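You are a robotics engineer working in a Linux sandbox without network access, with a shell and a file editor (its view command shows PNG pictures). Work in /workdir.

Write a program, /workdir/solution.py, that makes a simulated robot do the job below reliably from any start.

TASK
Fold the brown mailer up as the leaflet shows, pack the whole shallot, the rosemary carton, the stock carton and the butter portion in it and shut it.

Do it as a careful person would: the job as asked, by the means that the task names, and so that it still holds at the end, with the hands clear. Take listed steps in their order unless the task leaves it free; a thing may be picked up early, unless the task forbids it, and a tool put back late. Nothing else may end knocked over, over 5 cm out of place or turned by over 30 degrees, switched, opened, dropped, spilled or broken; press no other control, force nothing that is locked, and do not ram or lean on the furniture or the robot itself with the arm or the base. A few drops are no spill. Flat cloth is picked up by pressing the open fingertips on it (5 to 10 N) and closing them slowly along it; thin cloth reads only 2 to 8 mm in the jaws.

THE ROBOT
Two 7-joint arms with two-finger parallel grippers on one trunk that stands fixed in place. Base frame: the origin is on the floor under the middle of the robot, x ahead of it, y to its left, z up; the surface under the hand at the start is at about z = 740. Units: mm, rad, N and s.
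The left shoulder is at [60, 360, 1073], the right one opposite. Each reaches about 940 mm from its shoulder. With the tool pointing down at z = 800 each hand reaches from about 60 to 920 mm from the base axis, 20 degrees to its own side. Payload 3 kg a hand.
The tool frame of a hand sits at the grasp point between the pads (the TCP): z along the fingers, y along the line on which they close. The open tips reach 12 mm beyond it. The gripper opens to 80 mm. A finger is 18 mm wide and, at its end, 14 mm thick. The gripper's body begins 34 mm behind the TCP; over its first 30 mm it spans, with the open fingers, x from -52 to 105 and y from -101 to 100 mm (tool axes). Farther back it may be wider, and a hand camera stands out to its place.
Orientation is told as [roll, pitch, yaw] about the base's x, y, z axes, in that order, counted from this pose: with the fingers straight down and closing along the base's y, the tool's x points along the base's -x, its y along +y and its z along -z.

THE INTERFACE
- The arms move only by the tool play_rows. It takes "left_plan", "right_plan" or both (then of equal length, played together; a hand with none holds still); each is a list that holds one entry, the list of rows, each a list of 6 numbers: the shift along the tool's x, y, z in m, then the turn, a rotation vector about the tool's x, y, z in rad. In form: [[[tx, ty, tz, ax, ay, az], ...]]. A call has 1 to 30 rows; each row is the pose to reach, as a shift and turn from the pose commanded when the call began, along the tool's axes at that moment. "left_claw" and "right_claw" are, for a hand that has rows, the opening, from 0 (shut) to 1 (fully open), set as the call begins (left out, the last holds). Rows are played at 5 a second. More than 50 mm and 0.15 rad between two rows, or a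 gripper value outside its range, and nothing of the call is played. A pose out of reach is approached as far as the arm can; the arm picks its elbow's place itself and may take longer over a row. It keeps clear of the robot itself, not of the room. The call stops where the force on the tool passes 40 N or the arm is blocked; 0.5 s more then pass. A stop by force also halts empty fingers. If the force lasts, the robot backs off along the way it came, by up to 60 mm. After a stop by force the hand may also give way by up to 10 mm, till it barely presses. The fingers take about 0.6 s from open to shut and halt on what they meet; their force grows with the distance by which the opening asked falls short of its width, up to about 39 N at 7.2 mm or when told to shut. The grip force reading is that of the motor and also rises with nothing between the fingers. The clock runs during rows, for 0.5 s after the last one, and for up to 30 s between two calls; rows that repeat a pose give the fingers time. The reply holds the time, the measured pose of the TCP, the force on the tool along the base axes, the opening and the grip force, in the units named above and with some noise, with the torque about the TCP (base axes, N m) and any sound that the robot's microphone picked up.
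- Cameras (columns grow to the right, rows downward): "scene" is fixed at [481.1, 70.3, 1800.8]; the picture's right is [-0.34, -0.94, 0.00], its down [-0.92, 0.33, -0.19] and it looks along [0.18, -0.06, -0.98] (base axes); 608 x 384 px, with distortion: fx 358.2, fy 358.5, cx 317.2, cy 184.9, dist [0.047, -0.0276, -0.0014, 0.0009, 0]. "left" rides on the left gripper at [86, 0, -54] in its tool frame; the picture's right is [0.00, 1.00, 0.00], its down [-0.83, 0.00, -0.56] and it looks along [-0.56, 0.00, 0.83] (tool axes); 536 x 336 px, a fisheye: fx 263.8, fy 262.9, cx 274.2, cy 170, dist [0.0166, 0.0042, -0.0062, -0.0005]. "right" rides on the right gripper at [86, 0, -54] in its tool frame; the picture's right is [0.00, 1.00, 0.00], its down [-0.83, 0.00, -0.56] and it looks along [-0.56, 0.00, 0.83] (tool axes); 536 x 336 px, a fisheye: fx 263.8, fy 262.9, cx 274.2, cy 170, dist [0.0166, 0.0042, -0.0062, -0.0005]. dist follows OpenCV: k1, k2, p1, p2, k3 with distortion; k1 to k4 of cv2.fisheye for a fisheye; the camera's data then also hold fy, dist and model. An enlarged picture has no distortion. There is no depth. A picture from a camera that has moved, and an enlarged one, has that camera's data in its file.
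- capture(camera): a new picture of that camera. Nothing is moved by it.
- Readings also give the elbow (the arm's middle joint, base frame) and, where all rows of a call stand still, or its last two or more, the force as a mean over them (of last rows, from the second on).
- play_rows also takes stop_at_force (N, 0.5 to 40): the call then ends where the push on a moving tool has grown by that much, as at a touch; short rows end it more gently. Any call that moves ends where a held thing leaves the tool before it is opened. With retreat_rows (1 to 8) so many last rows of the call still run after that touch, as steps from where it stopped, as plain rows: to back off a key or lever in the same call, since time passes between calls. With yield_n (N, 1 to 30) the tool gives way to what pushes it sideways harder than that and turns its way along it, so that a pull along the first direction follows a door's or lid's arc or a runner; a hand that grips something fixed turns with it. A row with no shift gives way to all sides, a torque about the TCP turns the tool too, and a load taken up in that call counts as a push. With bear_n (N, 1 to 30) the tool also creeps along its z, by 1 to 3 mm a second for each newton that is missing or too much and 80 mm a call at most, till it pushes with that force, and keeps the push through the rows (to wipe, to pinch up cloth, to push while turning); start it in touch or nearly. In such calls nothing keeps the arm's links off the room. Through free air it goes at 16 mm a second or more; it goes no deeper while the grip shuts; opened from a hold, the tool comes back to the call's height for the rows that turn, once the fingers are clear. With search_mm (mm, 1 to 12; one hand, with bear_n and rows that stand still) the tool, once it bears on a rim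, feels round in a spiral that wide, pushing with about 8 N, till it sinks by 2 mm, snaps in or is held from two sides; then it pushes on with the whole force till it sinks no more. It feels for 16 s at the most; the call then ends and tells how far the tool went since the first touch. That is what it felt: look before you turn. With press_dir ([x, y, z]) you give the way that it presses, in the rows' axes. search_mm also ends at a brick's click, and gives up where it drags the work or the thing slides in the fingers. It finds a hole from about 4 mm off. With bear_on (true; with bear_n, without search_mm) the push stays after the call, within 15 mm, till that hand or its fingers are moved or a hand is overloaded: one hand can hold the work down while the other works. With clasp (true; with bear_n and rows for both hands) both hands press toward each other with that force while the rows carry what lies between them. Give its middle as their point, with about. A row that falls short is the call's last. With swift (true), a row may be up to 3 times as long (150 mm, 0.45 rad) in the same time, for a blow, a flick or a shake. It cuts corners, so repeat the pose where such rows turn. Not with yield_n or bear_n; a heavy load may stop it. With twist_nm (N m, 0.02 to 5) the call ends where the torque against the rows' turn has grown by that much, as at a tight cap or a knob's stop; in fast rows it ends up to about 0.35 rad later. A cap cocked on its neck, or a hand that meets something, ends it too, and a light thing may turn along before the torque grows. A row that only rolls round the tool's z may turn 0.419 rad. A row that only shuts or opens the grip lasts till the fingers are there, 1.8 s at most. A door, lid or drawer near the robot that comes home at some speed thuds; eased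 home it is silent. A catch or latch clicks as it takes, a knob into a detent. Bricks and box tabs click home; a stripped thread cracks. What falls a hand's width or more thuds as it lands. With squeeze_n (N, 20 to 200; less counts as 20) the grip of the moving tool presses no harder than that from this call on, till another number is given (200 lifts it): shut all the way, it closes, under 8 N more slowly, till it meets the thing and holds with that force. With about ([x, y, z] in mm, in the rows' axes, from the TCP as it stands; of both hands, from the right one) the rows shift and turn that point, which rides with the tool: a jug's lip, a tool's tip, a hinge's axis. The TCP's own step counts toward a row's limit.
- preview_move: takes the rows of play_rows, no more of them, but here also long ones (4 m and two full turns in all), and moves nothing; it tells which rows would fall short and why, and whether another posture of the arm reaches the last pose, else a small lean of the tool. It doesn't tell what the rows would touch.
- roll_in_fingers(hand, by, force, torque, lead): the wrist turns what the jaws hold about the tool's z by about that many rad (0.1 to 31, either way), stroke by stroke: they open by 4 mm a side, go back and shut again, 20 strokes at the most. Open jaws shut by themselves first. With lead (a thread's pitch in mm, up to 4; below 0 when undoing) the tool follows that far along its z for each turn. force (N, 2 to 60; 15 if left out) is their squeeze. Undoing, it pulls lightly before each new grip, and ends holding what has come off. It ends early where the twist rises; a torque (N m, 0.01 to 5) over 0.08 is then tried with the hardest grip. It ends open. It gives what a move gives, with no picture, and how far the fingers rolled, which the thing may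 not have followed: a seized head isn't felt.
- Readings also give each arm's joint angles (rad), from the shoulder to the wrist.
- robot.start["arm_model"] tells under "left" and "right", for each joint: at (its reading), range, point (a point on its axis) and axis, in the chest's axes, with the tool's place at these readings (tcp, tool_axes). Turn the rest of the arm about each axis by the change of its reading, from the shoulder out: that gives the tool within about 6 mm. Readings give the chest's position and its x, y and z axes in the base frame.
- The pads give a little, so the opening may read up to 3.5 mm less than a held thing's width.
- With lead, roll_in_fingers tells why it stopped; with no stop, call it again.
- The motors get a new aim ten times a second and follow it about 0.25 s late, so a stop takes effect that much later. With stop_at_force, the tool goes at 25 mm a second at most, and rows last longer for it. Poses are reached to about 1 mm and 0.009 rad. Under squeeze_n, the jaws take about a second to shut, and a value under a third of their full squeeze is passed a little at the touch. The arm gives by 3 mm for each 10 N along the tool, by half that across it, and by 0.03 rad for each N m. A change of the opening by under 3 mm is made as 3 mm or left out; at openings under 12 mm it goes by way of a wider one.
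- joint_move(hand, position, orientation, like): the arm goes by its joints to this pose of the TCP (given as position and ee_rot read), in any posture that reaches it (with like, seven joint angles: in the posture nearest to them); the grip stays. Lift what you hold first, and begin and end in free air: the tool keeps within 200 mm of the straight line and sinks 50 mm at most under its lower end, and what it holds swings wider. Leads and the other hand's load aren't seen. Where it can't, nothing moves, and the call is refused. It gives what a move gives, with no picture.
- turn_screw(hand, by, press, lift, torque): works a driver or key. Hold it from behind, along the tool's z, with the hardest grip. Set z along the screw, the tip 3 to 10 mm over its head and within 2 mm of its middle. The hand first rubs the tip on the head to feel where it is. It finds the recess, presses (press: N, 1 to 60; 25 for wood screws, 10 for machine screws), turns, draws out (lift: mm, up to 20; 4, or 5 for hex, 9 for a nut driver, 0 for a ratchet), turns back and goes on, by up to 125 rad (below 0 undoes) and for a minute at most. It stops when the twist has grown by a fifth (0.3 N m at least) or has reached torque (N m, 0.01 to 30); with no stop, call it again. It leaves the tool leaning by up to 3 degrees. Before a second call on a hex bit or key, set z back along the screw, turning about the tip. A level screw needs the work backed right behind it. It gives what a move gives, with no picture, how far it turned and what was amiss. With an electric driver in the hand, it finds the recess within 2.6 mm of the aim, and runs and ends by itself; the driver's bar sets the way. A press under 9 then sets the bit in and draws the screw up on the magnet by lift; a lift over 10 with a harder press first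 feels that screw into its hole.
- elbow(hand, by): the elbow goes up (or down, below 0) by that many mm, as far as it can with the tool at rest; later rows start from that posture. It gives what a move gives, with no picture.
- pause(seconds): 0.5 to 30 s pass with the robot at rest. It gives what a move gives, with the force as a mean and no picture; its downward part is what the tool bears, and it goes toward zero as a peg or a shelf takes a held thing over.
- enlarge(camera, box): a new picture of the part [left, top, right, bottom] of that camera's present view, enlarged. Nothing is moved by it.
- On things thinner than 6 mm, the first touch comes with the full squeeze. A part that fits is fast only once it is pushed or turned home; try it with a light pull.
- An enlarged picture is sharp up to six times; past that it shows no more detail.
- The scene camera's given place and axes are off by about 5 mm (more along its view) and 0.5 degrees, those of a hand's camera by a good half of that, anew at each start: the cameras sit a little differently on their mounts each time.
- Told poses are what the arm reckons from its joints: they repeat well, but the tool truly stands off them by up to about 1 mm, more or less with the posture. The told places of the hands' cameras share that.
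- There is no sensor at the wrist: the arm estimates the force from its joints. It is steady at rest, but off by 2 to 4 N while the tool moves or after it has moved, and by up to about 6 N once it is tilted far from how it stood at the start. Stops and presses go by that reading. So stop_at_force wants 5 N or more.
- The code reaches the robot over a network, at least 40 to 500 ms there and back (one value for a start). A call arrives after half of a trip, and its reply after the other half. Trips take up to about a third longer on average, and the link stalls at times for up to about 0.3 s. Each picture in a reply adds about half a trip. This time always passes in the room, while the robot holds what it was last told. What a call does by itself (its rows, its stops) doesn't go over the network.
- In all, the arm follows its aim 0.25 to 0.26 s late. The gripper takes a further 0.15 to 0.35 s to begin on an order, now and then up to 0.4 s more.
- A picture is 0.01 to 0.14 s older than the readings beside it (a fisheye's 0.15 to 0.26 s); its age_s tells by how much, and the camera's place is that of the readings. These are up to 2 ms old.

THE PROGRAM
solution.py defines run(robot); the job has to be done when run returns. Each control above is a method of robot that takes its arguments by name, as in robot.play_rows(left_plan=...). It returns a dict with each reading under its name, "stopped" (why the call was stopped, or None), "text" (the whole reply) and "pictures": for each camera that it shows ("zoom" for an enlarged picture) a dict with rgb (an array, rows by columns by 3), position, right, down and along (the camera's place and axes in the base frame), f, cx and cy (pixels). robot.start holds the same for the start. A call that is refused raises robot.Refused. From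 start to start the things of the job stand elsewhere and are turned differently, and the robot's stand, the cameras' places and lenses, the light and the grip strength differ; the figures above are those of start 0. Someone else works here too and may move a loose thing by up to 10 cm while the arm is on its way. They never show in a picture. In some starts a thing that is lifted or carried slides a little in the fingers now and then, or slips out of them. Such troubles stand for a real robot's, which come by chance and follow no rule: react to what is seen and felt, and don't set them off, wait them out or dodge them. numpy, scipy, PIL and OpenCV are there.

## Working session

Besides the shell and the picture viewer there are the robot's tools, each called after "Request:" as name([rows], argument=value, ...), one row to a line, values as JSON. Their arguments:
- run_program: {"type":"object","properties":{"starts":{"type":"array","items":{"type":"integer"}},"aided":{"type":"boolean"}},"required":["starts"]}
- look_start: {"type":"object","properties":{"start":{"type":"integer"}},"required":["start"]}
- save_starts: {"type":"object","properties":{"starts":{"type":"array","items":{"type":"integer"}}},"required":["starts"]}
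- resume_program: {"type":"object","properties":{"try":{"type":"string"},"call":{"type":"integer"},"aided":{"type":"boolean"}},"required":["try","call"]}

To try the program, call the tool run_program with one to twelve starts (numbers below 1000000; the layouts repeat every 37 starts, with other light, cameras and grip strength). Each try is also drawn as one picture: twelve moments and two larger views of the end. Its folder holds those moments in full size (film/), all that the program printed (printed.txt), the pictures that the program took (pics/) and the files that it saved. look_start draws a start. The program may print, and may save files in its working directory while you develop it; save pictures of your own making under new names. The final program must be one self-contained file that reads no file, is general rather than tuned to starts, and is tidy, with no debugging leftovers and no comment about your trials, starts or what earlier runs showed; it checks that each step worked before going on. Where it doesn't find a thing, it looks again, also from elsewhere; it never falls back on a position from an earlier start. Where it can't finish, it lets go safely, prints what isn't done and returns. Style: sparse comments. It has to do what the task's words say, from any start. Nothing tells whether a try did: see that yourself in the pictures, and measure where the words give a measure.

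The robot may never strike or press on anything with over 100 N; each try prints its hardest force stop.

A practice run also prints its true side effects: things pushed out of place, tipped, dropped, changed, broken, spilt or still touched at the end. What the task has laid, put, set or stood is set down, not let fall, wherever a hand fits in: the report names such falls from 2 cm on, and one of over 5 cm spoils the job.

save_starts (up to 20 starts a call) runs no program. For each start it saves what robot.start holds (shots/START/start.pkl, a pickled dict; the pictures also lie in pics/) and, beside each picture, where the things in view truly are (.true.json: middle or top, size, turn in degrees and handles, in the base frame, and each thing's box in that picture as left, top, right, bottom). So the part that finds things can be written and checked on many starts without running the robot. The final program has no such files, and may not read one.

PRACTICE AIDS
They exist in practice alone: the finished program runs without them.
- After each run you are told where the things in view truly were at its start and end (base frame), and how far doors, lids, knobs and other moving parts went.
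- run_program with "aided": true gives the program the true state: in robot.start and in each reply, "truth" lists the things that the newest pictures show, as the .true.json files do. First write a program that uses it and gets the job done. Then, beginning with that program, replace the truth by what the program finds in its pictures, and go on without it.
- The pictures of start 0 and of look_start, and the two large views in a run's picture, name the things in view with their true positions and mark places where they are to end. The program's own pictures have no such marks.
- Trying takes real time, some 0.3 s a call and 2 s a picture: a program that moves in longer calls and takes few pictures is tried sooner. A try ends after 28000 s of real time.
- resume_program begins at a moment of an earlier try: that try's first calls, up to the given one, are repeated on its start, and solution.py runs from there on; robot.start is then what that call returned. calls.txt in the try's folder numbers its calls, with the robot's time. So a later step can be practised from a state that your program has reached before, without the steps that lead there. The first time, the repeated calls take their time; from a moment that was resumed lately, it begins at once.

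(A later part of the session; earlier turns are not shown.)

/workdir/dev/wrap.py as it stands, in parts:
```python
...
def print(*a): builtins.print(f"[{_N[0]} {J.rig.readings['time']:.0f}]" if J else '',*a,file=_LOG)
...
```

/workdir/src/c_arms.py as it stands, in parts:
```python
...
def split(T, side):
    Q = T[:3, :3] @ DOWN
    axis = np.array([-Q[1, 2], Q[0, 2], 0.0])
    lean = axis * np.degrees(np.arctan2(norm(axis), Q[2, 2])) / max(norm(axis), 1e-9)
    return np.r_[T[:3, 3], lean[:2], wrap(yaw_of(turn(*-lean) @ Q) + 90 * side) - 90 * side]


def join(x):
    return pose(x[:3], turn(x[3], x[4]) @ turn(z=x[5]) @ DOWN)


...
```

```bash
cd /workdir; python3 - <<'E'
import json,glob,numpy as np
for d,rng in (('runs/097_start62',[(518,523),(553,558),(587,592),(638,645),(672,681),(742,749)]),('runs/097_start72',[(410,415),(440,445)]),('runs/097_start64',[(402,407)])):
    L={r['n']:r for r in map(json.loads,open(d+'/trace.jsonl'))}
    for a,b in rng:
        h='left' if 'left hand' in L[b-1]['note'] else 'right'
        print(d,h)
        for n in range(a,b):
            r=L[n]; print('  ',n,round(r['time'],1),r['c'][:4],r['at'].split('<')[0],np.round(r[h+'_position']).tolist(),r[h+'_grip_width'],r[h+'_grip_force'],r[h+'_wrist_force'],{k[:2]:[round(x) for x in v[:3]]+[v[4]] for k,v in r['ti'].items() if np.hypot(v[0]-r[h+'_position'][0],v[1]-r[h+'_position'][1])<30})
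E
```

```text
runs/097_start62 right
   518 1030.7 capt pick:1363 [697.0, -334.0, 875.0] 60.0 0.1 [1.5, 0.9, 0.6] {'bu': [715, -330, 751, 0]}
   519 1032.3 play pick:1369 [697.0, -334.0, 800.0] 60.0 0.0 [0.7, 0.8, 1.5] {'bu': [715, -330, 751, 0]}
   520 1034.8 play pick:1372 [697.0, -334.0, 764.0] 60.0 0.0 [-0.3, 0.9, 1.5] {'bu': [715, -330, 751, 0]}
   521 1037.6 play take:1379 [697.0, -334.0, 764.0] 37.7 18.6 [0.1, 0.8, 1.6] {'bu': [715, -331, 751, 0]}
   522 1039.4 play carry:1398 [592.0, -309.0, 785.0] 13.6 0.0 [0.4, -0.2, -1.2] {}
runs/097_start62 right
   553 1082.2 capt pick:1363 [662.0, -327.0, 875.0] 59.4 0.0 [2.2, 0.2, -1.8] {'bu': [681, -325, 751, 0]}
   554 1084.0 play pick:1369 [662.0, -327.0, 800.0] 59.4 0.1 [0.6, 0.4, 1.8] {'bu': [681, -325, 751, 0]}
   555 1086.4 play pick:1372 [662.0, -327.0, 764.0] 59.4 0.1 [1.3, 0.0, 1.0] {'bu': [681, -325, 751, 0]}
   556 1089.1 play take:1379 [662.0, -327.0, 763.0] 37.7 18.2 [0.8, -0.1, 0.9] {'bu': [681, -325, 751, 0]}
   557 1090.7 play carry:1398 [588.0, -308.0, 785.0] 14.5 0.0 [0.5, -1.1, -0.5] {}
runs/097_start62 right
   587 1131.5 capt pick:1363 [646.0, -325.0, 875.0] 59.4 0.0 [-0.4, 0.6, -0.5] {'bu': [665, -323, 751, 0]}
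   588 1132.9 play pick:1369 [646.0, -325.0, 800.0] 59.4 0.1 [0.8, -0.6, 0.5] {'bu': [665, -323, 751, 0]}
   589 1135.3 play pick:1372 [646.0, -325.0, 764.0] 59.4 0.0 [0.3, -0.7, 1.1] {'bu': [665, -323, 751, 0]}
   590 1138.1 play take:1379 [646.0, -325.0, 764.0] 37.7 18.1 [0.4, -0.9, 0.8] {'bu': [665, -323, 751, 0]}
   591 1140.9 play carry:1398 [405.0, -264.0, 785.0] 21.8 0.6 [2.1, -1.5, -0.5] {}
runs/097_start62 left
   638 1206.1 play pick:1369 [705.0, 375.0, 800.0] 67.6 0.0 [2.3, -0.7, 0.2] {'ro': [703, 376, 751, 0]}
   639 1208.5 play pick:1372 [705.0, 375.0, 764.0] 67.6 0.1 [2.5, -1.4, 0.6] {'ro': [703, 376, 751, 0]}
   640 1211.2 play take:1379 [704.0, 375.0, 764.0] 43.5 16.8 [2.5, -1.4, 0.6] {'ro': [703, 375, 751, 0]}
   641 1214.4 play carry:1398 [441.0, 254.0, 826.0] 43.5 17.2 [3.5, -1.3, 0.0] {'ro': [440, 254, 812, 0]}
   642 1215.4 play put_in:1461 [441.0, 254.0, 858.0] 43.5 16.8 [3.1, -2.4, 0.4] {'ro': [440, 254, 845, 0]}
   643 1215.4 capt in_hand:1570 [441.0, 254.0, 858.0] 43.5 16.8 [3.1, -2.4, 0.4] {'ro': [440, 254, 845, 0]}
   644 1217.7 play put_in:1468 [490.0, 38.0, 860.0] 36.0 0.1 [2.7, -1.7, -1.4] {'ro': [478, 38, 784, 32]}
runs/097_start62 left
   672 1267.8 play take:1379 [709.0, 377.0, 764.0] 43.5 17.8 [2.9, -1.6, -0.1] {'ro': [708, 377, 751, 0]}
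   673 1271.0 play carry:1398 [443.0, 256.0, 826.0] 43.5 17.2 [2.7, -2.1, 0.0] {'ro': [442, 256, 811, 0]}
   674 1272.0 play put_in:1461 [443.0, 256.0, 858.0] 43.5 18.1 [2.2, -1.9, -1.5] {'ro': [442, 256, 843, 0]}
   675 1272.0 capt in_hand:1570 [443.0, 256.0, 858.0] 43.5 18.1 [2.2, -1.9, -1.5] {'ro': [442, 256, 843, 0]}
   676 1274.5 play put_in:1468 [491.0, 38.0, 857.0] 43.5 17.4 [3.2, -2.0, -0.6] {'ro': [490, 38, 843, 0]}
   677 1274.5 capt observe:1308 [491.0, 38.0, 857.0] 43.5 17.4 [3.2, -2.0, -0.6] {'ro': [490, 38, 843, 0]}
   678 1274.5 capt observe:1308 [491.0, 38.0, 857.0] 43.5 17.4 [3.2, -2.0, -0.6] {'ro': [490, 39, 843, 0]}
   679 1277.0 play put_in:1470 [492.0, 40.0, 824.0] 43.5 18.0 [2.4, -0.2, -0.4] {'ro': [491, 40, 810, 0]}
   680 1278.1 play put_in:1472 [493.0, 40.0, 797.0] 30.7 0.0 [2.2, -0.5, 1.4] {'ro': [491, 40, 754, 0]}
runs/097_start62 left
   742 1374.0 play pick:1369 [596.0, 365.0, 800.0] 56.0 0.1 [2.5, -2.9, 0.0] {'sh': [593, 363, 755, 0]}
   743 1376.6 play pick:1372 [596.0, 364.0, 762.0] 56.0 0.1 [2.9, -1.8, 1.9] {'sh': [593, 363, 755, 0]}
   744 1379.2 play take:1379 [596.0, 364.0, 763.0] 33.1 17.6 [2.9, -1.9, 1.9] {'sh': [593, 364, 755, 1]}
   745 1382.1 play carry:1398 [443.0, 257.0, 785.0] 33.1 17.8 [3.8, -0.7, 0.5] {'sh': [439, 257, 778, 1]}
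   746 1383.4 play put_in:1461 [443.0, 256.0, 858.0] 33.1 17.9 [3.4, -1.8, -1.3] {'sh': [439, 257, 850, 1]}
   747 1383.4 capt in_hand:1570 [443.0, 256.0, 858.0] 33.1 17.9 [3.4, -1.8, -1.3] {'sh': [439, 257, 850, 1]}
   748 1385.4 play put_in:1468 [439.0, 75.0, 857.0] 0.6 0.0 [2.3, -0.9, -0.6] {}
runs/097_start72 right
   410 812.6 capt pick:1363 [667.0, -364.0, 875.0] 55.6 0.1 [0.9, -0.8, -0.9] {'st': [680, -364, 751, 0]}
   411 814.0 play pick:1369 [667.0, -364.0, 800.0] 55.6 0.1 [2.1, -0.1, -0.6] {'st': [680, -364, 751, 0]}
   412 816.5 play pick:1372 [667.0, -364.0, 764.0] 55.6 0.1 [0.7, -0.7, 0.4] {'st': [680, -364, 751, 0]}
   413 819.6 play take:1379 [667.0, -364.0, 764.0] 33.4 17.0 [0.8, -1.0, 0.5] {'st': [680, -364, 751, 0]}
   414 821.3 play carry:1398 [597.0, -335.0, 784.0] 17.5 0.1 [0.5, -1.2, -2.0] {}
runs/097_start72 right
   440 852.0 capt pick:1363 [639.0, -354.0, 875.0] 56.0 0.1 [-0.2, -1.6, -0.8] {'st': [652, -355, 751, 0]}
   441 853.4 play pick:1369 [639.0, -354.0, 800.0] 56.0 0.0 [0.4, -0.7, -1.0] {'st': [652, -355, 751, 0]}
   442 855.8 play pick:1372 [639.0, -353.0, 764.0] 56.0 0.0 [-0.2, -0.2, 0.6] {'st': [652, -355, 751, 0]}
   443 859.0 play take:1379 [639.0, -353.0, 764.0] 33.4 21.1 [-0.3, -0.1, 0.7] {'st': [652, -354, 751, 0]}
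   444 860.3 play carry:1398 [576.0, -328.0, 785.0] 24.5 0.1 [2.8, -0.8, -2.4] {}
runs/097_start64 right
   402 977.6 capt pick:1363 [535.0, -364.0, 875.0] 55.5 0.0 [0.3, 1.0, 2.5] {'st': [548, -364, 751, 0]}
   403 980.0 play pick:1369 [535.0, -364.0, 800.0] 55.5 0.1 [1.3, 0.0, 1.4] {'st': [548, -364, 751, 0]}
   404 982.8 play pick:1372 [535.0, -364.0, 764.0] 55.5 0.0 [1.4, 0.2, 2.9] {'st': [548, -364, 751, 0]}
   405 986.1 play take:1379 [535.0, -364.0, 764.0] 33.3 18.1 [1.5, 0.2, 2.8] {'st': [548, -363, 751, 0]}
   406 988.2 play carry:1398 [423.0, -261.0, 785.0] 27.9 0.0 [1.5, 0.4, 0.4] {}
```

```bash
cd /workdir; cat > dev/slides.py <<'E'
import json,glob,sys,numpy as np
from scipy.spatial.transform import Rotation as Ro
D=np.diag([-1.,1,-1]); tot=0
for d in sorted(sum([glob.glob(a) for a in sys.argv[1:]],[])):
    try: L=[json.loads(l) for l in open(d+'/trace.jsonl')]
    except Exception: continue
    out=[]; slips=sum('held thing left' in r['note'] and 'shut' not in r['at'] for r in L)
    for h in ('left','right'):
        ref=None
        for r in L:
            w,f=r[h+'_grip_width'],r[h+'_grip_force']
            if not(w>18 and f>12 and any(k in r['at'] for k in ('pick','take','carry','put_in','set_down','in_hand','park','observe','confirm','fetch'))): 
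                if ref: 
                    tot+=1
                    if dev[0]>1.2 or dev[1]>2: out.append(f"{ref[0]}@{ref[2]} d={dev[2].round(1).tolist()} tilt{dev[1]}")
                ref=None; continue
            R=Ro.from_euler('xyz',r[h+'_ee_rot']).as_matrix()@D; p=np.array(r[h+'_position'])
            for k,v in r['ti'].items():
                q=R.T@(np.array(v[:3])-p)
                if np.linalg.norm(q)<45:
                    if ref is None: ref=(k,q,r['n'],v[4] or 0); dev=(0,0,q*0)
                    elif ref[0]==k:
                        e=np.linalg.norm(q-ref[1]); dev=(max(dev[0],e),max(dev[1],abs((v[4] or 0)-ref[3])),q-ref[1] if e>dev[0] else dev[2])
    if out or slips: print(d,'slips',slips,' | '.join(out))
print(tot)
E
python3 dev/slides.py 'runs/08[7-9]_*' 'runs/09[017]_*'
```

```text
runs/087_start21 slips 0 shallot@410 d=[0.0, -0.3, 1.9] tilt6 | stock@16 d=[-1.2, 0.1, 0.2] tilt0 | butter@27 d=[0.1, 0.6, 3.8] tilt0
runs/087_start22 slips 1 
runs/087_start24 slips 1 butter@27 d=[0.8, 0.6, 5.4] tilt0 | stock@373 d=[0.1, -1.5, 0.0] tilt0
runs/088_start1 slips 0 shallot@445 d=[-0.3, 0.6, -0.7] tilt6 | butter@380 d=[-0.9, 1.2, -0.4] tilt0
runs/088_start26 slips 0 shallot@39 d=[-0.6, 0.5, -0.9] tilt0 | shallot@421 d=[0.1, -1.3, -0.4] tilt2 | stock@400 d=[-0.3, -1.3, 0.1] tilt0
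runs/088_start34 slips 0 shallot@424 d=[-1.2, -0.4, -0.5] tilt3 | butter@357 d=[0.4, -1.2, 0.1] tilt0 | stock@402 d=[-0.9, -1.2, -0.1] tilt0
runs/088_start36 slips 0 shallot@39 d=[0.5, -1.0, -0.0] tilt13 | rosemary@361 d=[0.8, 1.2, -0.2] tilt0 | shallot@403 d=[-0.9, 0.7, -0.7] tilt5 | butter@340 d=[1.5, -0.6, -0.1] tilt0 | stock@383 d=[1.1, -0.4, -0.6] tilt1
runs/089_start3 slips 0 shallot@430 d=[-1.1, 0.3, -0.8] tilt0 | butter@351 d=[0.9, 0.9, -0.1] tilt0
runs/089_start41 slips 0 shallot@38 d=[-0.7, 0.0, -1.3] tilt10 | rosemary@410 d=[-0.9, 0.6, 0.7] tilt0 | butter@386 d=[-0.7, 0.8, -0.6] tilt0
runs/089_start56 slips 0 butter@351 d=[1.0, -0.6, 0.6] tilt0 | stock@393 d=[1.2, -0.6, 0.5] tilt0
runs/089_start59 slips 0 shallot@32 d=[0.6, 0.1, -1.1] tilt0 | butter@62 d=[1.0, -0.5, 0.5] tilt0
runs/089_start67 slips 0 shallot@419 d=[0.9, -0.6, -0.9] tilt0 | butter@26 d=[1.3, -0.8, -0.0] tilt0 | stock@396 d=[1.1, 0.3, -0.5] tilt0
runs/089_start68 slips 0 shallot@38 d=[0.2, 0.5, 0.6] tilt3 | rosemary@393 d=[0.2, -0.2, 5.8] tilt0 | butter@371 d=[0.7, 0.2, 2.2] tilt4 | stock@415 d=[-1.1, -0.1, -0.5] tilt0
runs/090_start37 slips 0 shallot@434 d=[0.4, -0.7, 0.5] tilt4 | butter@340 d=[-1.1, -0.7, -0.3] tilt0
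runs/090_start39 slips 0 rosemary@401 d=[0.6, -1.1, -0.4] tilt0 | shallot@446 d=[1.0, 0.4, -0.6] tilt0
runs/090_start42 slips 1 stock@404 d=[1.4, -0.6, -0.3] tilt0
runs/090_start43 slips 0 shallot@415 d=[0.7, 0.5, -1.0] tilt1
runs/090_start44 slips 0 shallot@26 d=[-0.1, -0.5, 1.5] tilt3 | rosemary@412 d=[-0.4, -1.1, 0.1] tilt0 | shallot@461 d=[-0.2, 0.8, -1.0] tilt0 | stock@38 d=[-1.6, -1.6, -0.3] tilt7 | butter@389 d=[1.3, 0.1, -0.1] tilt0 | stock@436 d=[1.0, 0.8, 1.4] tilt3
runs/090_start45 slips 0 butter@38 d=[0.4, 1.3, -0.2] tilt0 | butter@360 d=[0.1, 1.0, -0.7] tilt0 | stock@406 d=[-1.3, 0.4, -0.8] tilt0
runs/090_start46 slips 0 rosemary@356 d=[-1.2, -1.5, -1.4] tilt1 | shallot@400 d=[-1.1, -1.1, -2.3] tilt0 | stock@378 d=[0.9, -0.8, 0.2] tilt0
runs/090_start48 slips 0 shallot@435 d=[1.1, -0.6, -1.0] tilt0 | butter@59 d=[-0.1, 0.4, 3.3] tilt0 | butter@368 d=[-1.2, 0.8, -0.6] tilt0
runs/091_start49 slips 0 shallot@48 d=[-0.1, -0.5, -0.8] tilt5 | stock@401 d=[-0.4, -1.1, 0.4] tilt0
runs/091_start50 slips 0 shallot@51 d=[-0.2, -2.0, -0.8] tilt0 | rosemary@378 d=[-0.4, -1.2, 0.3] tilt0
runs/091_start52 slips 1 rosemary@395 d=[-0.7, -1.1, -0.1] tilt0 | stock@416 d=[-1.2, -0.4, -0.8] tilt0
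runs/091_start53 slips 0 rosemary@26 d=[-1.3, -0.2, -0.4] tilt0 | shallot@450 d=[-0.5, 0.7, -0.9] tilt0 | butter@36 d=[-0.5, -1.0, -0.6] tilt0 | butter@351 d=[0.8, -0.2, 1.4] tilt3 | stock@396 d=[-1.2, 0.1, -0.5] tilt0
runs/091_start54 slips 0 rosemary@370 d=[0.0, -0.2, 4.4] tilt0
runs/091_start55 slips 1 butter@335 d=[1.0, 1.1, 1.4] tilt1 | stock@403 d=[0.4, -1.1, -0.6] tilt0
runs/091_start57 slips 0 rosemary@373 d=[1.1, 0.9, -0.4] tilt1 | shallot@417 d=[-0.9, -0.9, -0.3] tilt0
runs/091_start60 slips 1 rosemary@16 d=[-0.9, -0.9, -0.4] tilt1 | shallot@37 d=[-0.4, 0.9, -0.7] tilt16 | rosemary@393 d=[-0.2, -0.5, 5.5] tilt1
runs/097_start62 slips 6 rosemary@38 d=[-0.3, 1.3, 4.6] tilt0 | rosemary@672 d=[0.5, 0.5, 1.6] tilt0
runs/097_start64 slips 1 rosemary@382 d=[0.9, -0.9, -0.4] tilt0 | shallot@457 d=[0.3, 0.9, -0.7] tilt0 | butter@359 d=[1.3, -0.3, 0.2] tilt0 | stock@435 d=[-0.9, -0.7, -0.8] tilt0
runs/097_start65 slips 0 shallot@432 d=[1.2, 0.0, -0.6] tilt1 | butter@368 d=[1.7, 0.6, 0.4] tilt0
runs/097_start66 slips 0 shallot@406 d=[0.8, 0.9, -0.2] tilt1 | stock@384 d=[1.1, -0.9, -0.1] tilt0
runs/097_start69 slips 1 rosemary@381 d=[0.6, 1.1, 0.1] tilt0 | shallot@424 d=[-1.0, -0.0, -0.7] tilt0 | butter@359 d=[-1.0, -0.6, -0.2] tilt0
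runs/097_start72 slips 2 shallot@17 d=[0.9, 0.0, 0.1] tilt3 | rosemary@392 d=[0.2, -0.0, 3.9] tilt0 | shallot@493 d=[0.4, 0.7, -1.1] tilt1 | butter@371 d=[-0.4, -1.1, 0.5] tilt0
runs/097_start75 slips 0 shallot@38 d=[-0.5, 0.5, 0.4] tilt8 | shallot@434 d=[-1.0, -0.1, -0.9] tilt0
290
```

```bash
cd /workdir; wc -l src/*.py; cat src/f_job.py
```

```text
  209 src/a_geom.py
  327 src/b_vision.py
  325 src/c_arms.py
  168 src/d_poses.py
  136 src/e_plan.py
  849 src/f_job.py
 2014 total


class Job:
    def __init__(self, robot):
        self.rig = Rig(robot)
        self.hands = self.rig.left, self.rig.right
        self.cameras = {name: Camera(name) for name in ('scene', 'left', 'right')}
        self.scene = self.box = self.room = self.planner = None
        self.items, self.astray, self.packed, self.fetched = {}, set(), set(), []
        self.locked, self.bending = [], []
        self.lead = self.rig.right
        self.swivels = 0, 20

    def steps(self):
        """Each step with its name."""
        yield 'find the mailer and the groceries', self.survey
        yield 'raise the front wall', self.raise_front
        yield 'raise the back wall', self.raise_back
        for first in (True, False):
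            for ear in ('front ear', 'back ear'):
                yield f'fold in a {ear}', lambda ear=ear, first=first: self.fold_ear(ear, self.worker(first))
        for first in (False, True):
            yield 'roll and lock a side wall', lambda first=first: self.fold_side(self.worker(first))
        for name in PACKING:
            yield f'pack the {name}', lambda name=name: self.pack(name)
        yield 'crease the tuck flap', self.crease_flap
        yield 'fold in the lid wings', self.crease_wings
        yield 'shut the lid', self.shut

    def attempt(self, step, tries=6):
        for remaining in reversed(range(tries)):
            self.rig.patience = 3
            try:
                return step()
            except (Failed, ValueError) as trouble:
                print(f'Trouble: {trouble}')
                self.rig.patience = 0
                self.withdraw()
                if not remaining:
                    raise
                if self.planner:
                    self.try_to(self.observe, *self.bending)

    @staticmethod
    def try_to(action, *arguments):
        try:
            action(*arguments)
        except (Failed, ValueError) as trouble:
            print(f'Trouble: {trouble}')
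            return False
        return True

    @property
    def M(self):
        return frame_of(self.box)

    def angle(self, name):
        return self.box.get(name, 0.0)

    def work(self, paths, **options):
        """Moves hands along poses given in the mailer's frame."""
        return self.rig.move({hand: self.M @ np.array(path) for hand, path in paths.items()}, **options)

    def both(self, path_of, **options):
        """Moves both hands, each on its own side of the centred mailer."""
        self.work({hand: path_of(-hand.side) for hand in self.hands}, **options)

    def rest(self, hand, opening=80):
        hand.travel(above(470, 320 * hand.side, 280, -60 * hand.side, -18), opening, self.swivels)

    def stand_aside(self, hand):
        hand.travel(above(340, 580 * hand.side, 310, -60 * hand.side, -20), 80, (0, 20))

    def withdraw(self):
        """Lets go of everything and brings the hands to rest."""
        self.rig.pause(0.5)
        for hand in self.hands:
            self.try_to(self.back_off, hand)
        for hand in sorted(self.hands, key=lambda hand: hand.side * hand.aim[1, 3]):
            self.try_to(self.rest, hand)

    def back_off(self, hand):
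        if hand.holds in GOODS and hand.width() > 12:
            self.set_down(hand, self.items[hand.holds])
        hand.holds = None
        if hand.aim[2, 3] < TABLE + 250:
            hand.move(up(hand.aim, 6), speed=3)
            if 1 < hand.width() < 60:
                hand.grip(hand.width() + (8 if hand.width() > 25 else 20), squeeze_n=200)
            hand.move(back(hand.aim, 70 if hand.aim[2, 2] < -0.5 else 130), speed=15)
        hand.rise(310 if self.box and self.angle('back') else 200)

    # Looking

    def view(self, name):
        return View(self.cameras[name], self.rig.call('capture', camera=name)['pictures'][name])

    def zoom(self, points, margin):
        uv = self.scene.project(np.reshape(points, (-1, 3)))
        size = np.array(self.scene.rgb.shape[1::-1])
        box = np.r_[np.clip(uv.min(0) - margin / 3, 0, size - 40), np.clip(uv.max(0) + margin / 3, 40, size)]
        reply = self.rig.call('enlarge', camera='scene', box=box.astype(int).tolist())
        return View(self.cameras['scene'], reply['pictures']['zoom'])

    def sweep(self, x, y, height, yaw, pitch):
        self.rig.move({hand: above(x, y * hand.side, height, yaw * hand.side, pitch) for hand in self.hands}, hold=1)
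        return [self.view(hand.name) for hand in self.hands]

    def survey(self):
        views = self.sweep(430, 360, 320, 0, 25)
        self.scene = self.view('scene')
        views.append(self.scene)
        box = search(MAILER, {'x': 540, 'y': 0, 'yaw': 0}, views, 'card', 320, 10, range(0, 360, 6))
        close = self.zoom(MAILER.rim(box), 60)
        views += self.sweep(540, 260, 270, -90, 10) + self.sweep(640, 230, 260, -165, 0)
        box, _, share, count = fit(MAILER, box, {'x': 50, 'y': 50, 'yaw': 20}, views + [close],
                                   reaches=(30, 20, 12, 8, 5, 3, 2.5), calibrate=True)
        if share < 0.85 or count < 400:
            raise Failed('the mailer was not found')
        self.box = box
        for name in GOODS:
            item = find_item(name, views)
            self.items[name] = item if item['score'] > SURE else self.find(name)
        self.room = Room(views, box, self.items.values())
        self.planner = Planner(self.hands, self.room)

    def find(self, name):
        """Looks for a grocery all over the table, from one place after another."""
        views = []
        for places in (((430, 360, 320, 0, 25), (620, 440, 320, -30, 10)), ((400, 480, 320, -70, 25),)):
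            for place in places:
                views += self.sweep(*place) + [self.view('scene')]
            item = find_item(name, views)
            if item['score'] > SURE:
                break
        if item['score'] < POSSIBLE:
            raise Failed(f'the {name} was not found')
        return item

    def observe(self, *unsure):
        """Updates the mailer's place and creases; the unsure ones may stand anyhow. Tells how far it has moved."""
        views = [self.view(hand.name) for hand in self.hands]
        for wide in (False, True):
            box = dict(self.box)
            if wide:
                views.append(self.zoom(MAILER.rim(box), 130))
                box = search(MAILER, box, views, 'card', 140, 7, range(-60, 61, 4))
            doubt = {'x': 15, 'y': 15, 'yaw': 6}
            if unsure:
                box = fit(MAILER, box, doubt, views)[0]
            for name in unsure:
                box[name] = scan(box, name, range(0, 79 if name in ('front', 'back') else 103, 6), views)
            fixed = [name for s in self.locked for name in locked_creases(s)]
            doubt.update({name: 5 for name in PANELS if name in unsure or box.get(name) and name not in fixed})
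            box, spread, share, count = fit(MAILER, box, doubt, views)
            if share > 0.8 - 0.15 * wide and count > 60 and max(spread['x'], spread['y'], 3 * spread['yaw']) < 2:
                distance, angle = apart(self.M, frame_of(box))
                self.box = box
                return distance + 3 * angle
        raise Failed('the mailer is not seen clearly')

    def confirm(self, *unsure):
        if self.observe(*unsure) > 20:
            raise Failed('the mailer has moved')

    def check(self, name, expected, least):
        self.box[name] = expected
        self.observe(name)
        if self.angle(name) < least:
            raise Failed(f'the crease {name} stands at {self.angle(name):.0f} degrees')

    # The groceries

    def relief(self, without):
        height = self.room.relief([item for name, item in self.items.items() if name != without])
        points = np.r_[MAILER.face(self.box), MAILER.rim(self.box)[1]]
        np.maximum.at(height, tuple(self.room.cells(points).T), points[:, 2] - TABLE)
        return height

    def grasp(self, name, *aims):
        return self.planner.grasp(self.items[name], self.relief(name), *aims)

    def pick(self, name, offset=0, onward=None):
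        """Takes a grocery, looking again just before the fingers go down. Tells by which hand."""
        looked = None
        for _ in range(6):
            _, hand, T, opening = self.grasp(name, offset, onward)
            if hand is None:
                self.items[name] = self.find(name)
                raise Failed(f'the {name} is out of reach')
            if looked and looked[0] is hand and max(apart(T, looked[1])) < 12:
                break
            if self.crosses(hand, T):
                self.stand_aside(hand.other)
            hand.travel(hand.arm.errand(T, onward(hand) if onward else []), opening)
            item = self.items[name]
            seen = find_item(name, [self.view(hand.name)], item['x'], item['y'], 170)
            expected = item['score'] > SURE and np.hypot(seen['x'] - item['x'], seen['y'] - item['y']) < 20
            looked = seen['score'] > (POSSIBLE if expected else LIKELY) and (hand, T)
            self.items[name] = seen if looked else self.find(name)
        else:
            raise Failed(f'the {name} does not stay put')
        hand.move(hand.arm.aloft(T, 60), opening=opening)
        low = hand.arm.aloft(T, 0)
        low = up(low, max(0, TABLE + 2.5 - moved(low, fingers(opening))[:, 2].min()))
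        if hand.move(low, speed=5, hold=1, stop_at_force=7):
            self.planner.foiled.append(low)
            raise Failed(f'the hand met something beside the {name}')
        self.take(hand, name, inv(frame_of(self.items[name])) @ T, self.items[name]['size'][1:2])
        return hand

    def take(self, hand, name, grasp, widths):
        hand.grip(0, 6, squeeze_n=20)
        if not min(widths) - 6 < hand.width() < max(widths) + 4:
            raise Failed(f'missed the {name}')
        hand.holds, hand.grasp = name, grasp
        self.astray.add(name)

    @staticmethod
    def crosses(hand, T):
        return hand.side * (T[1, 3] - hand.other.aim[1, 3]) < 450

    def carry(self, hand, goal):
        """Carries the held grocery to a place over the goal, as low as what lies between allows."""
        relief = self.relief(hand.holds)
        length, width, _ = self.items[hand.holds]['size']
        cloud = np.r_[BODY, fingers(width), block(-length / 2 - 20, length / 2 + 20, -width / 2, width / 2, 22, 36, 8)]
        for height in (45, 65, 85, 120, 160, 320):
            ends = hand.arm.aloft(hand.aim, height), up(goal, TABLE + height - goal[2, 3])
            if not any(self.room.clashes(relief, moved(T, cloud)) for T in direct(*ends, 16)):
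                break
        hand.move(direct(*ends), speed=35)

    def set_down(self, hand, spot):
        T = self.planner.placing(hand, spot, self.relief(hand.holds))[1]
        if apart(hand.aim, T)[0] > 15:
            self.carry(hand, T)
        hand.move(T, speed=5, stop_at_force=7)
        self.release(hand, 14, spot)

    def release(self, hand, spare, spot):
        name, hand.holds = hand.holds, None
        if hand.width() < 12:
            raise Failed(f'the {name} has slipped out of the fingers')
        self.items[name] = spot
        self.astray.discard(name)
        hand.grip(hand.width() + spare, 3, squeeze_n=200)
        hand.move(up(hand.aim, 95), hold=1)

    def clear_way(self, places):
        """Parks the groceries that lie where the mailer and the hands will pass."""
        needed = self.needed(places)
        while True:
            names = [name for name, item in self.items.items() if needed[self.room.draw([footprint(item)])].any()]
            if not names:
                return
            self.attempt(lambda: self.park(min(names, key=lambda name: self.grasp(name)[0]), needed))

    def needed(self, places):
        outline = cv2.convexHull(np.concatenate([moved(M, EXTENT)[:, :2] for M in places]).astype(np.float32))
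        return self.room.draw([outline[:, 0], rectangle(0, 1100, self.planner.y - 335, self.planner.y + 335),
                               rectangle(0, 335, -520, 520)])

    def park(self, name, needed):
        hand = self.pick(name)
        self.set_down(hand, self.planner.free_spot(self.items[name], hand, self.relief(name), needed, *self.aims(name)))
        self.rest(hand)

    def aims(self, name):
        """How far off its middle a grocery is held for packing, and the poses that a hand then has to pass."""
        offset, M = PACKING[name][3], self.M if self.locked else self.planner.centre()
        return offset, lambda hand: M @ [beside_box(hand.side), *[over_place(name, z, offset) for z in (105, 21)]]

    def pack(self, name):
        self.let_go()
        self.swivels = 0, 20
        self.centre()
        if name in self.astray:
            self.retrieve(name)
        hand = self.lead if name in self.packed else self.put_in(name)
        covered = self.cover(self.peer(hand, 0, 10), name, 24, 98, -66)
        blocks_lid = (np.abs(covered[:, 0]) > 92).any() or (covered[:, 1] < -63).any()
        if not len(covered) or blocks_lid and name not in self.fetched:
            self.astray.add(name)
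            raise Failed(f'the {name} is not in its place')
        self.rest(hand)
        del self.items[name]

    def put_in(self, name):
        u, v, _, offset, slide = PACKING[name]
        if self.grasp(name, *self.aims(name))[0] > self.grasp(name)[0] + 1:
            self.park(name, self.needed([self.M]))
        hand = self.pick(name, *self.aims(name))
        self.carry(hand, self.M @ beside_box(hand.side))
        self.work({hand: beside_box(hand.side)}, hold=1)
        seen = self.in_hand(hand)
        if abs(seen - offset) > 9:
            raise Failed(f'the {name} has slid in the fingers')

        def over(z, slid=False):
            return over_place(name, z, max(seen, v - 13), slid)
        self.work({hand: [pose([0, -50 - v + slide, 0]) @ over(105), over(105)]}, hold=1)
        self.confirm()
        if self.work({hand: [over(92), over(72)]}, speed=5, stop_at_force=7):
            raise Failed(f'the {name} met a wall')
        self.work({hand: over(45)}, speed=15)
        low = 27 if name == 'shallot' else 21
        if self.work({hand: over(low)}, speed=4, stop_at_force=7):
            low = max(low, hand.aim[2, 3] - TABLE - 12)
        if slide:
            self.work({hand: over(low, True)}, speed=4, hold=1)
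        self.packed.add(name)
        self.release(hand, 7, self.items[name])
        self.work({hand: [tip(u, -65, 115, 270), tip(u, -65, 290, 270)]})
        return hand

    def peer(self, hand, u, v):
        """A view down into the mailer."""
        hand.travel(self.M @ [tip(u, v, 290, 270), tip(u, -20, 25, 270)], 80, (0, 20))
        return self.view(hand.name)

    def cover(self, view, name, z, half_width, front):
        """The spots (u, v) at the height z that a grocery covers in this view."""
< truncated lines 332-545 >
...gle('back') < 50:
            self.work({hand: front_grip(s, 55)}, speed=5, spin=4)
            if self.angle('back') < 20:
                helper.travel(self.M @ [presser(0, 308, 120), presser(0, 308, 0)], 80, (0, 20))
                self.box['front'] = 55
                self.confirm()
                self.work({helper: presser(0, 308, 12)})
                self.work({helper: presser(0, 308, -4)}, speed=2, hold=1)
            swing((0, 55, 0), (10, 60, 2), (20, 65, 4), (45, 55, 4), (70, 28, 4), (87, 12, 7))
            if self.angle('back') < 20:
                self.work({helper: [presser(0, 310, 20), presser(0, 370, 140)]})
            self.stand_aside(helper)
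            self.box['back'] = 30
            swing((87, 12, 7), (110, 15, 7), (125, 15, 7), (138, 15, 7))
            self.rig.pause(12)
            swing((138, 15, 7), (110, 15, 6), (85, 20, 3), (60, 30, 0), (30, 45, 0), (0, 70, 0))
        swing((0, 70, 0), (0, 100, 0), (0, 127, 0))
        self.rig.pause(12)
        swing((0, 127, 0), (0, 100, 0), (0, 75, 0))
        self.unpinch(hand, lambda angle: front_grip(s, angle), 75)
        self.check('back', 64, 50)

    # The side walls

    def worker(self, first):
        return self.lead.other if first else self.lead

    def centre(self):
        """Turns and slides the mailer to the middle, with its front toward the robot."""
        goal, hand = self.planner.centre(), self.lead
        if self.near(goal, 22, 7):
            return
        s = -hand.side
        self.let_go()
        self.stand_aside(hand.other)
        hand.rise(320)
        places = direct(self.M, goal, 12)
        self.pinch(hand, lambda angle: front_grip(s, angle), dragging(s, places, 75), 320)
        rest = self.angle('front')
        self.drag(hand, s, places)
        self.unpinch(hand, lambda angle: front_grip(s, angle), rest)
        self.rest(hand.other)
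        self.observe()
        if not self.near(goal, 22, 7):
            raise Failed('the mailer has not followed the hand')

    def hold(self, hand):
        """Has this hand hold the front wall upright and press the mailer onto the table."""
        self.swivels = SWIVELS
        self.centre()
        if not hand.holds:
            self.let_go()
            self.rest(hand.other)
            self.pinch(hand, lambda angle: front_hold(-hand.side, angle), [], swivels=[60])
            self.box['front'] = 90
            self.work({hand: front_hold(-hand.side, 90)}, speed=5, spin=4)
            self.work({hand: up(front_hold(-hand.side, 90), -7)}, speed=2, hold=1)
            self.confirm()

    def let_go(self):
        for hand in self.hands:
            if hand.holds:
                self.work({hand: front_hold(-hand.side, 90)}, speed=4)
                self.unpinch(hand, lambda angle: front_hold(-hand.side, angle), 90 if self.locked else 76)
                self.rest(hand)

    def fold_ear(self, kind, hand):
        s = -hand.side
        ear = kind, s
        self.bending = [ear]
        self.hold(hand.other)
        wall = self.angle(PANELS[ear][0])

        def outward(angle, gap, u, z):
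            return pose([s * u, 0, z]) @ behind_ear(ear, wall, angle, gap)
        path = [behind_ear(ear, wall, angle) for angle in np.linspace(0, 140 if kind == 'front ear' else 135, 19)]
        hand.travel(self.M @ [outward(0, 10, 110, 110), *path[::3]], 0)
        self.work({hand: outward(0, 10, 35, 8)})
        self.work({hand: outward(0, 10, 0, 0)}, speed=20)
        self.work({hand: path}, speed=8)
        self.rig.pause(10)
        self.work({hand: [behind_ear(ear, wall, angle) for angle in range(125, 59, -10)] + [outward(60, 0, 60, 50)]},
                  speed=15)
        self.rest(hand)
        self.check(ear, 82, 62)

    def fold_side(self, hand):
        s, holder = -hand.side, hand.other
        outer, top, inner = [(part, s) for part in ('outer', 'top', 'inner')]
        if s in self.locked:
            return
        self.bending = [outer, top, inner]
        self.centre()
        if self.angle(outer) < 35 and self.angle(inner) < 25:
            self.raise_side(hand, s)
        if self.locked:
            self.hold(holder)
        else:
            self.press_ears(holder)
        if hand.aim[2, 3] > TABLE + 150:
            hand.travel(self.M @ [straddle(s, 230, 150, 18), roll(s, 63), roll(s, 135)], STRADDLE)
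        if self.angle(inner) < 25:
            self.work({hand: side_arc(s, 52, 70, 90, 105, 116)}, speed=10, hold=1)
            path = [roll(s, angle) for angle in range(63, 136, 3)]
        else:
            path = [fold(outer, angle) @ roll(s, 130) for angle in np.linspace(max(self.angle(outer), 50) - 90, 0, 12)]
            self.work({hand: back(path[0], 60)})
        self.box.update({top: 50, inner: 50})
        self.work({hand: path}, speed=2, hold=1)
        self.lock_side(hand, s)
        if not holder.holds:
            self.work({holder: [on_wall(-s, 94, 10), on_wall(-s, 230, 60)]}, speed=25)
            self.rest(holder)
        self.rest(hand)
        self.observe()

    def raise_side(self, hand, s):
        """Creases a side by swinging it up, and lets it spring back."""
        outer, top, inner = [(part, s) for part in ('outer', 'top', 'inner')]
        self.hold(hand.other)
        hand.travel(self.M @ [straddle(s, 262, 130, 8), straddle(s, 236, 14, 8), *side_arc(s, 25, 116), roll(s, 135)],
                    STRADDLE)
        chain = np.linalg.multi_dot([fold(part, self.angle(part)) for part in (outer, top, inner)])
        u, _, z = moved(chain, [s * 239, 0, 0])
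        if z < 24:
            self.lift_side(hand, s)
        else:
            self.work({hand: [straddle(s, s * u + 20, z + 40, 8), straddle(s, s * u + 10, z - 11, 8),
                              straddle(s, s * u - 4, z - 9, 12)]}, speed=12)
        # The front wall leans out a little, or its ear would pin the side down.
        slant = front_hold(-s, 86.5 if self.locked else 80)
        self.work({hand.other: [slant, up(slant, -7)]}, speed=3, hold=1)
        self.box.update({outer: 47, top: 30})
        self.work({hand: side_arc(s, 25, 35, 50, 70, 90, 105, 116)}, speed=6, hold=6)
        self.work({hand.other: up(front_hold(-s, 90), -7)}, speed=3)
        self.work({hand: side_arc(s, 105, 90, 70, 52)}, speed=15, hold=1)
        self.observe(outer, top)
        if self.angle(outer) < 35:
            raise Failed('the side has slipped off the finger')

    def lift_side(self, hand, s):
        """Lifts the box to get a finger to the side's edge."""
        def held(angle, z):
            return up(front_hold(-s, angle), z)
        if self.locked:
            lift = [held(90, 2), held(90, 23), held(89, 15), held(88, 7), held(86.5, 0)]
        else:
            lift = [held(75, 3), held(72, 42), held(74, 28), held(77, 14), held(80, 0)]
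        self.work({hand.other: [held(90, 0)] + lift[:2]}, speed=10, hold=1)
        self.work({hand: [straddle(s, 262, 90, 8), straddle(s, 250, 14, 8)]}, opening=STRADDLE)
        self.work({hand: straddle(s, 236, 14, 8)}, speed=3, hold=1)
        self.work({hand: [straddle(s, *key) for key in ((234, 17, 10), (230, 22, 13), (223, 29, 18))],
                   hand.other: lift[2:]}, speed=4, spin=3, hold=1)

    def press_ears(self, hand):
        """Holds the front and the back wall upright at once, by a finger on each one's ear."""
        s = -hand.side
        self.let_go()
        hand.travel(self.M @ [on_wall(s, 220, 60), on_wall(s, 94, -10)], 80, (0, 20))
        self.confirm()
        self.work({hand: [on_wall(s, 150, 14), on_wall(s, 94, 7)]})
        for z, opening in np.linspace((0, 80), (-9.5, 44), 7):
            self.work({hand: on_wall(s, 94, z)}, speed=2, opening=opening, hold=1)

    def lock_side(self, hand, s):
        """Squeezes the double wall together and presses it down until its tabs click."""
        def move(*points, **options):
            self.work({hand: [tip(s * u, -5, z, 270, s * lean) for u, z, lean in points]}, **{'speed': 2, **options})
        clicks = self.rig.clicks
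        try:
            for u, z, opening in ((102, 33, 36), (102, 30, 26), (101, 27, 18)):
                move((u, z, 0), opening=opening, hold=2)
            for _ in range(4):
                # The tabs catch on the floor: rocking the wall frees them.
                move((99, 28, -7), spin=2.3, opening=22, hold=1)
                move((102, 28, -7), speed=1, opening=15, hold=1)
                move((104, 28, -7), speed=1, opening=0, hold=2)
                if hand.width() > 13:
                    move((102, 28, 2), (104, 29, 11), spin=1.15, hold=3)
                move((105, 27, 0), spin=2.3, hold=1)
                if hand.width() > 13:
                    continue
                hand.grip(14, 2)
                move((105, 25, 0))
                hand.grip(6.5, 5)
                unloaded = hand.read('wrist_force')[2]
                for z in np.arange(21, 9, -1.5):
                    if self.rig.clicks < clicks + 2 and hand.read('wrist_force')[2] - unloaded < 24:
                        move((105, z, 0), hold=3)
                self.rig.pause(2 if self.rig.clicks > clicks + 1 else 8)
                move((105, 23, 0), speed=4)
                if self.rig.clicks > clicks:
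                    break
            else:
                raise Failed('the tabs have not clicked')
        finally:
            if self.rig.clicks > clicks:
                self.locked.append(s)
                self.bending = []
                self.box.update(locked_creases(s))
        hand.grip(28, 3)
        move((105, 120, 0), speed=45)

    # The lid

    def lid(self):
        return lid_frame(self.angle('lid') + self.angle('back') - 89.5)

    def beside(self, hand, opening):
        hand.travel(self.M @ lid_frame(0) @ from_side(-hand.side, 260, 270, -10), opening, [15])

    def crease_flap(self):
        self.bending = ['flap']
        self.centre()
        hand = self.lead.other
        s = -hand.side
        self.rest(hand.other)
        self.beside(hand, 32)
        self.confirm()
        lid, start = self.lid(), self.angle('flap')
        self.work({hand: lid @ back(flap_grip(s, start), 90)})
        self.work({hand: lid @ flap_grip(s, start)}, speed=20, hold=1)
        hand.grip(0, 5)
        if not 1.5 < hand.width() < 6:
            raise Failed('missed the tuck flap')
        self.work({hand: [lid @ flap_grip(s, angle, 2.5) for angle in np.linspace(start, 100, 17)]})
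        self.rig.pause(3)
        self.work({hand: [lid @ flap_grip(s, angle, 1) for angle in np.linspace(95, 55, 7)]})
        self.work({hand: lid @ flap_grip(s, 55)}, opening=24, hold=3)
        self.work({hand: lid @ back(flap_grip(s, 55), 110)})
        self.beside(hand, 32)
        self.check('flap', 55, 40)

    def crease_wings(self):
        wings = self.bending = [('wing', s) for s in (-1, 1)]
        self.centre()
        for hand in self.hands:
            self.beside(hand, 32)
        self.confirm()
        lid = self.lid()
        start = {s: self.angle(('wing', s)) for s in (-1, 1)}
        if min(start.values()) < 40:
            self.open_wings(lid, {s: min(angle, 50) for s, angle in start.items()})
        # Caged between the lid and a finger, the wings are bent far enough to stay square.
        self.both(lambda s: lid @ wing_cage(s, 150, 32, 11), opening=32, hold=2)
        self.both(lambda s: lid @ wing_cage(s, 56, 32, 11), speed=6, hold=1)
        self.both(lambda s: lid @ wing_cage(s, 56, 20, 1), opening=20, hold=4)
        self.rig.pause(6)
        for opening in (36, 56, 76):
            self.both(lambda s: lid @ wing_cage(s, 56, opening, 1), speed=5, opening=opening)
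        self.both(lambda s: lid @ [wing_cage(s, 70, 76, 5), wing_cage(s, 230, 76, 5)], hold=1)
        self.box.update({wing: 94 for wing in wings})
        self.observe(*wings)
        if min(map(self.angle, wings)) < 82:
            raise Failed('a wing stands out')

    def open_wings(self, lid, start):
        """Bends the wings by their tips, then pushes them square with the palms."""
        self.both(lambda s: lid @ back(wing_grip(s, start[s]), 70), opening=32)
        self.both(lambda s: lid @ wing_grip(s, start[s]), speed=20, hold=1)
        self.both(lambda s: lid @ wing_grip(s, start[s]), opening=0, hold=4)
        if not all(1.5 < hand.width() < 6 for hand in self.hands):
            raise Failed('missed a wing')
        loose = {s: max(25, angle) for s, angle in start.items()}
        self.both(lambda s: [lid @ wing_grip(s, angle) for angle in np.linspace(start[s], 50, 15)])
        self.rig.pause(2)
        self.both(lambda s: [lid @ wing_grip(s, angle) for angle in np.linspace(50, loose[s], 6)])
        self.both(lambda s: lid @ wing_grip(s, loose[s]), opening=80, hold=3)
        self.both(lambda s: lid @ wing_palm(s, loose[s], 12), speed=15, hold=1)
        self.both(lambda s: [lid @ wing_palm(s, angle, gap) for angle, gap in np.linspace((loose[s], 0), (90, -1), 12)],
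                  speed=7, hold=1)
        self.both(lambda s: lid @ wing_palm(s, 90, 90), speed=20)

    def shut(self):
        self.bending = ['lid']
        self.centre()
        hand, helper = self.lead.other, self.lead
        s = -hand.side
        helper.travel(self.M @ [on_wall(-s, 220, 60), on_wall(-s, 104.5, 0)], 80, (0, 20))
        hand.rise(300)
        hand.travel(self.M @ [tip(s * 60, 30, 300, 90 - 90 * s), lid_frame(0) @ lid_cage(s, 55), on_lid(s, 80, 13)],
                    CAGE, (40, 60))
        self.confirm('lid')
        self.work({helper: [on_wall(-s, 150, 20), on_wall(-s, 104.5, 4)]})
        self.work({helper: on_wall(-s, 104.5, -5)}, speed=3, hold=1)
        start, flap = self.angle('lid') + self.angle('back') - 89.5, self.angle('flap')
        if start < 68:
            cage = lid_frame(start) @ lid_cage(s, flap)
            self.work({hand: [up(back(cage, 20), 40), back(cage, 20), back(cage, 6)]}, speed=20, hold=1)
            self.work({hand: [lid_frame(start) @ lid_cage(s, angle) for angle in np.linspace(flap, 110, 9)]}, speed=3)
            self.work({hand: [lid_frame(angle) @ lid_cage(s, 111) for angle in np.linspace(start, 72.5, 30)]}, speed=6)
            self.work({hand: [on_lid(s, 73.9, 23), on_lid(s, 77.9, 13)]}, speed=2, spin=2.3, hold=1)
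        else:
            self.work({hand: up(on_lid(s, start, 0), 15)})
        self.work({hand: on_lid(s, 84.5, 0)}, speed=3, hold=1)
        self.work({hand: on_lid(s, 91.7, 0)}, speed=2, hold=4)
        self.work({hand: up(on_lid(s, 90, 0), 130)}, speed=15)
        self.work({helper: [on_wall(-s, 104.5, 20), on_wall(-s, 230, 60)]}, speed=25)
        self.rest(hand)
        self.box['flap'] = 90
        self.check('lid', 89, 85)


def run(robot):
    job = Job(robot)
    todo = list(job.steps())
    while todo:
        if not job.try_to(job.attempt, todo[0][1]):
            print('Not done:', '; '.join(name for name, _ in todo))
            return
        todo.pop(0)
    job.withdraw()
    print('The mailer is folded, packed and shut.')
```

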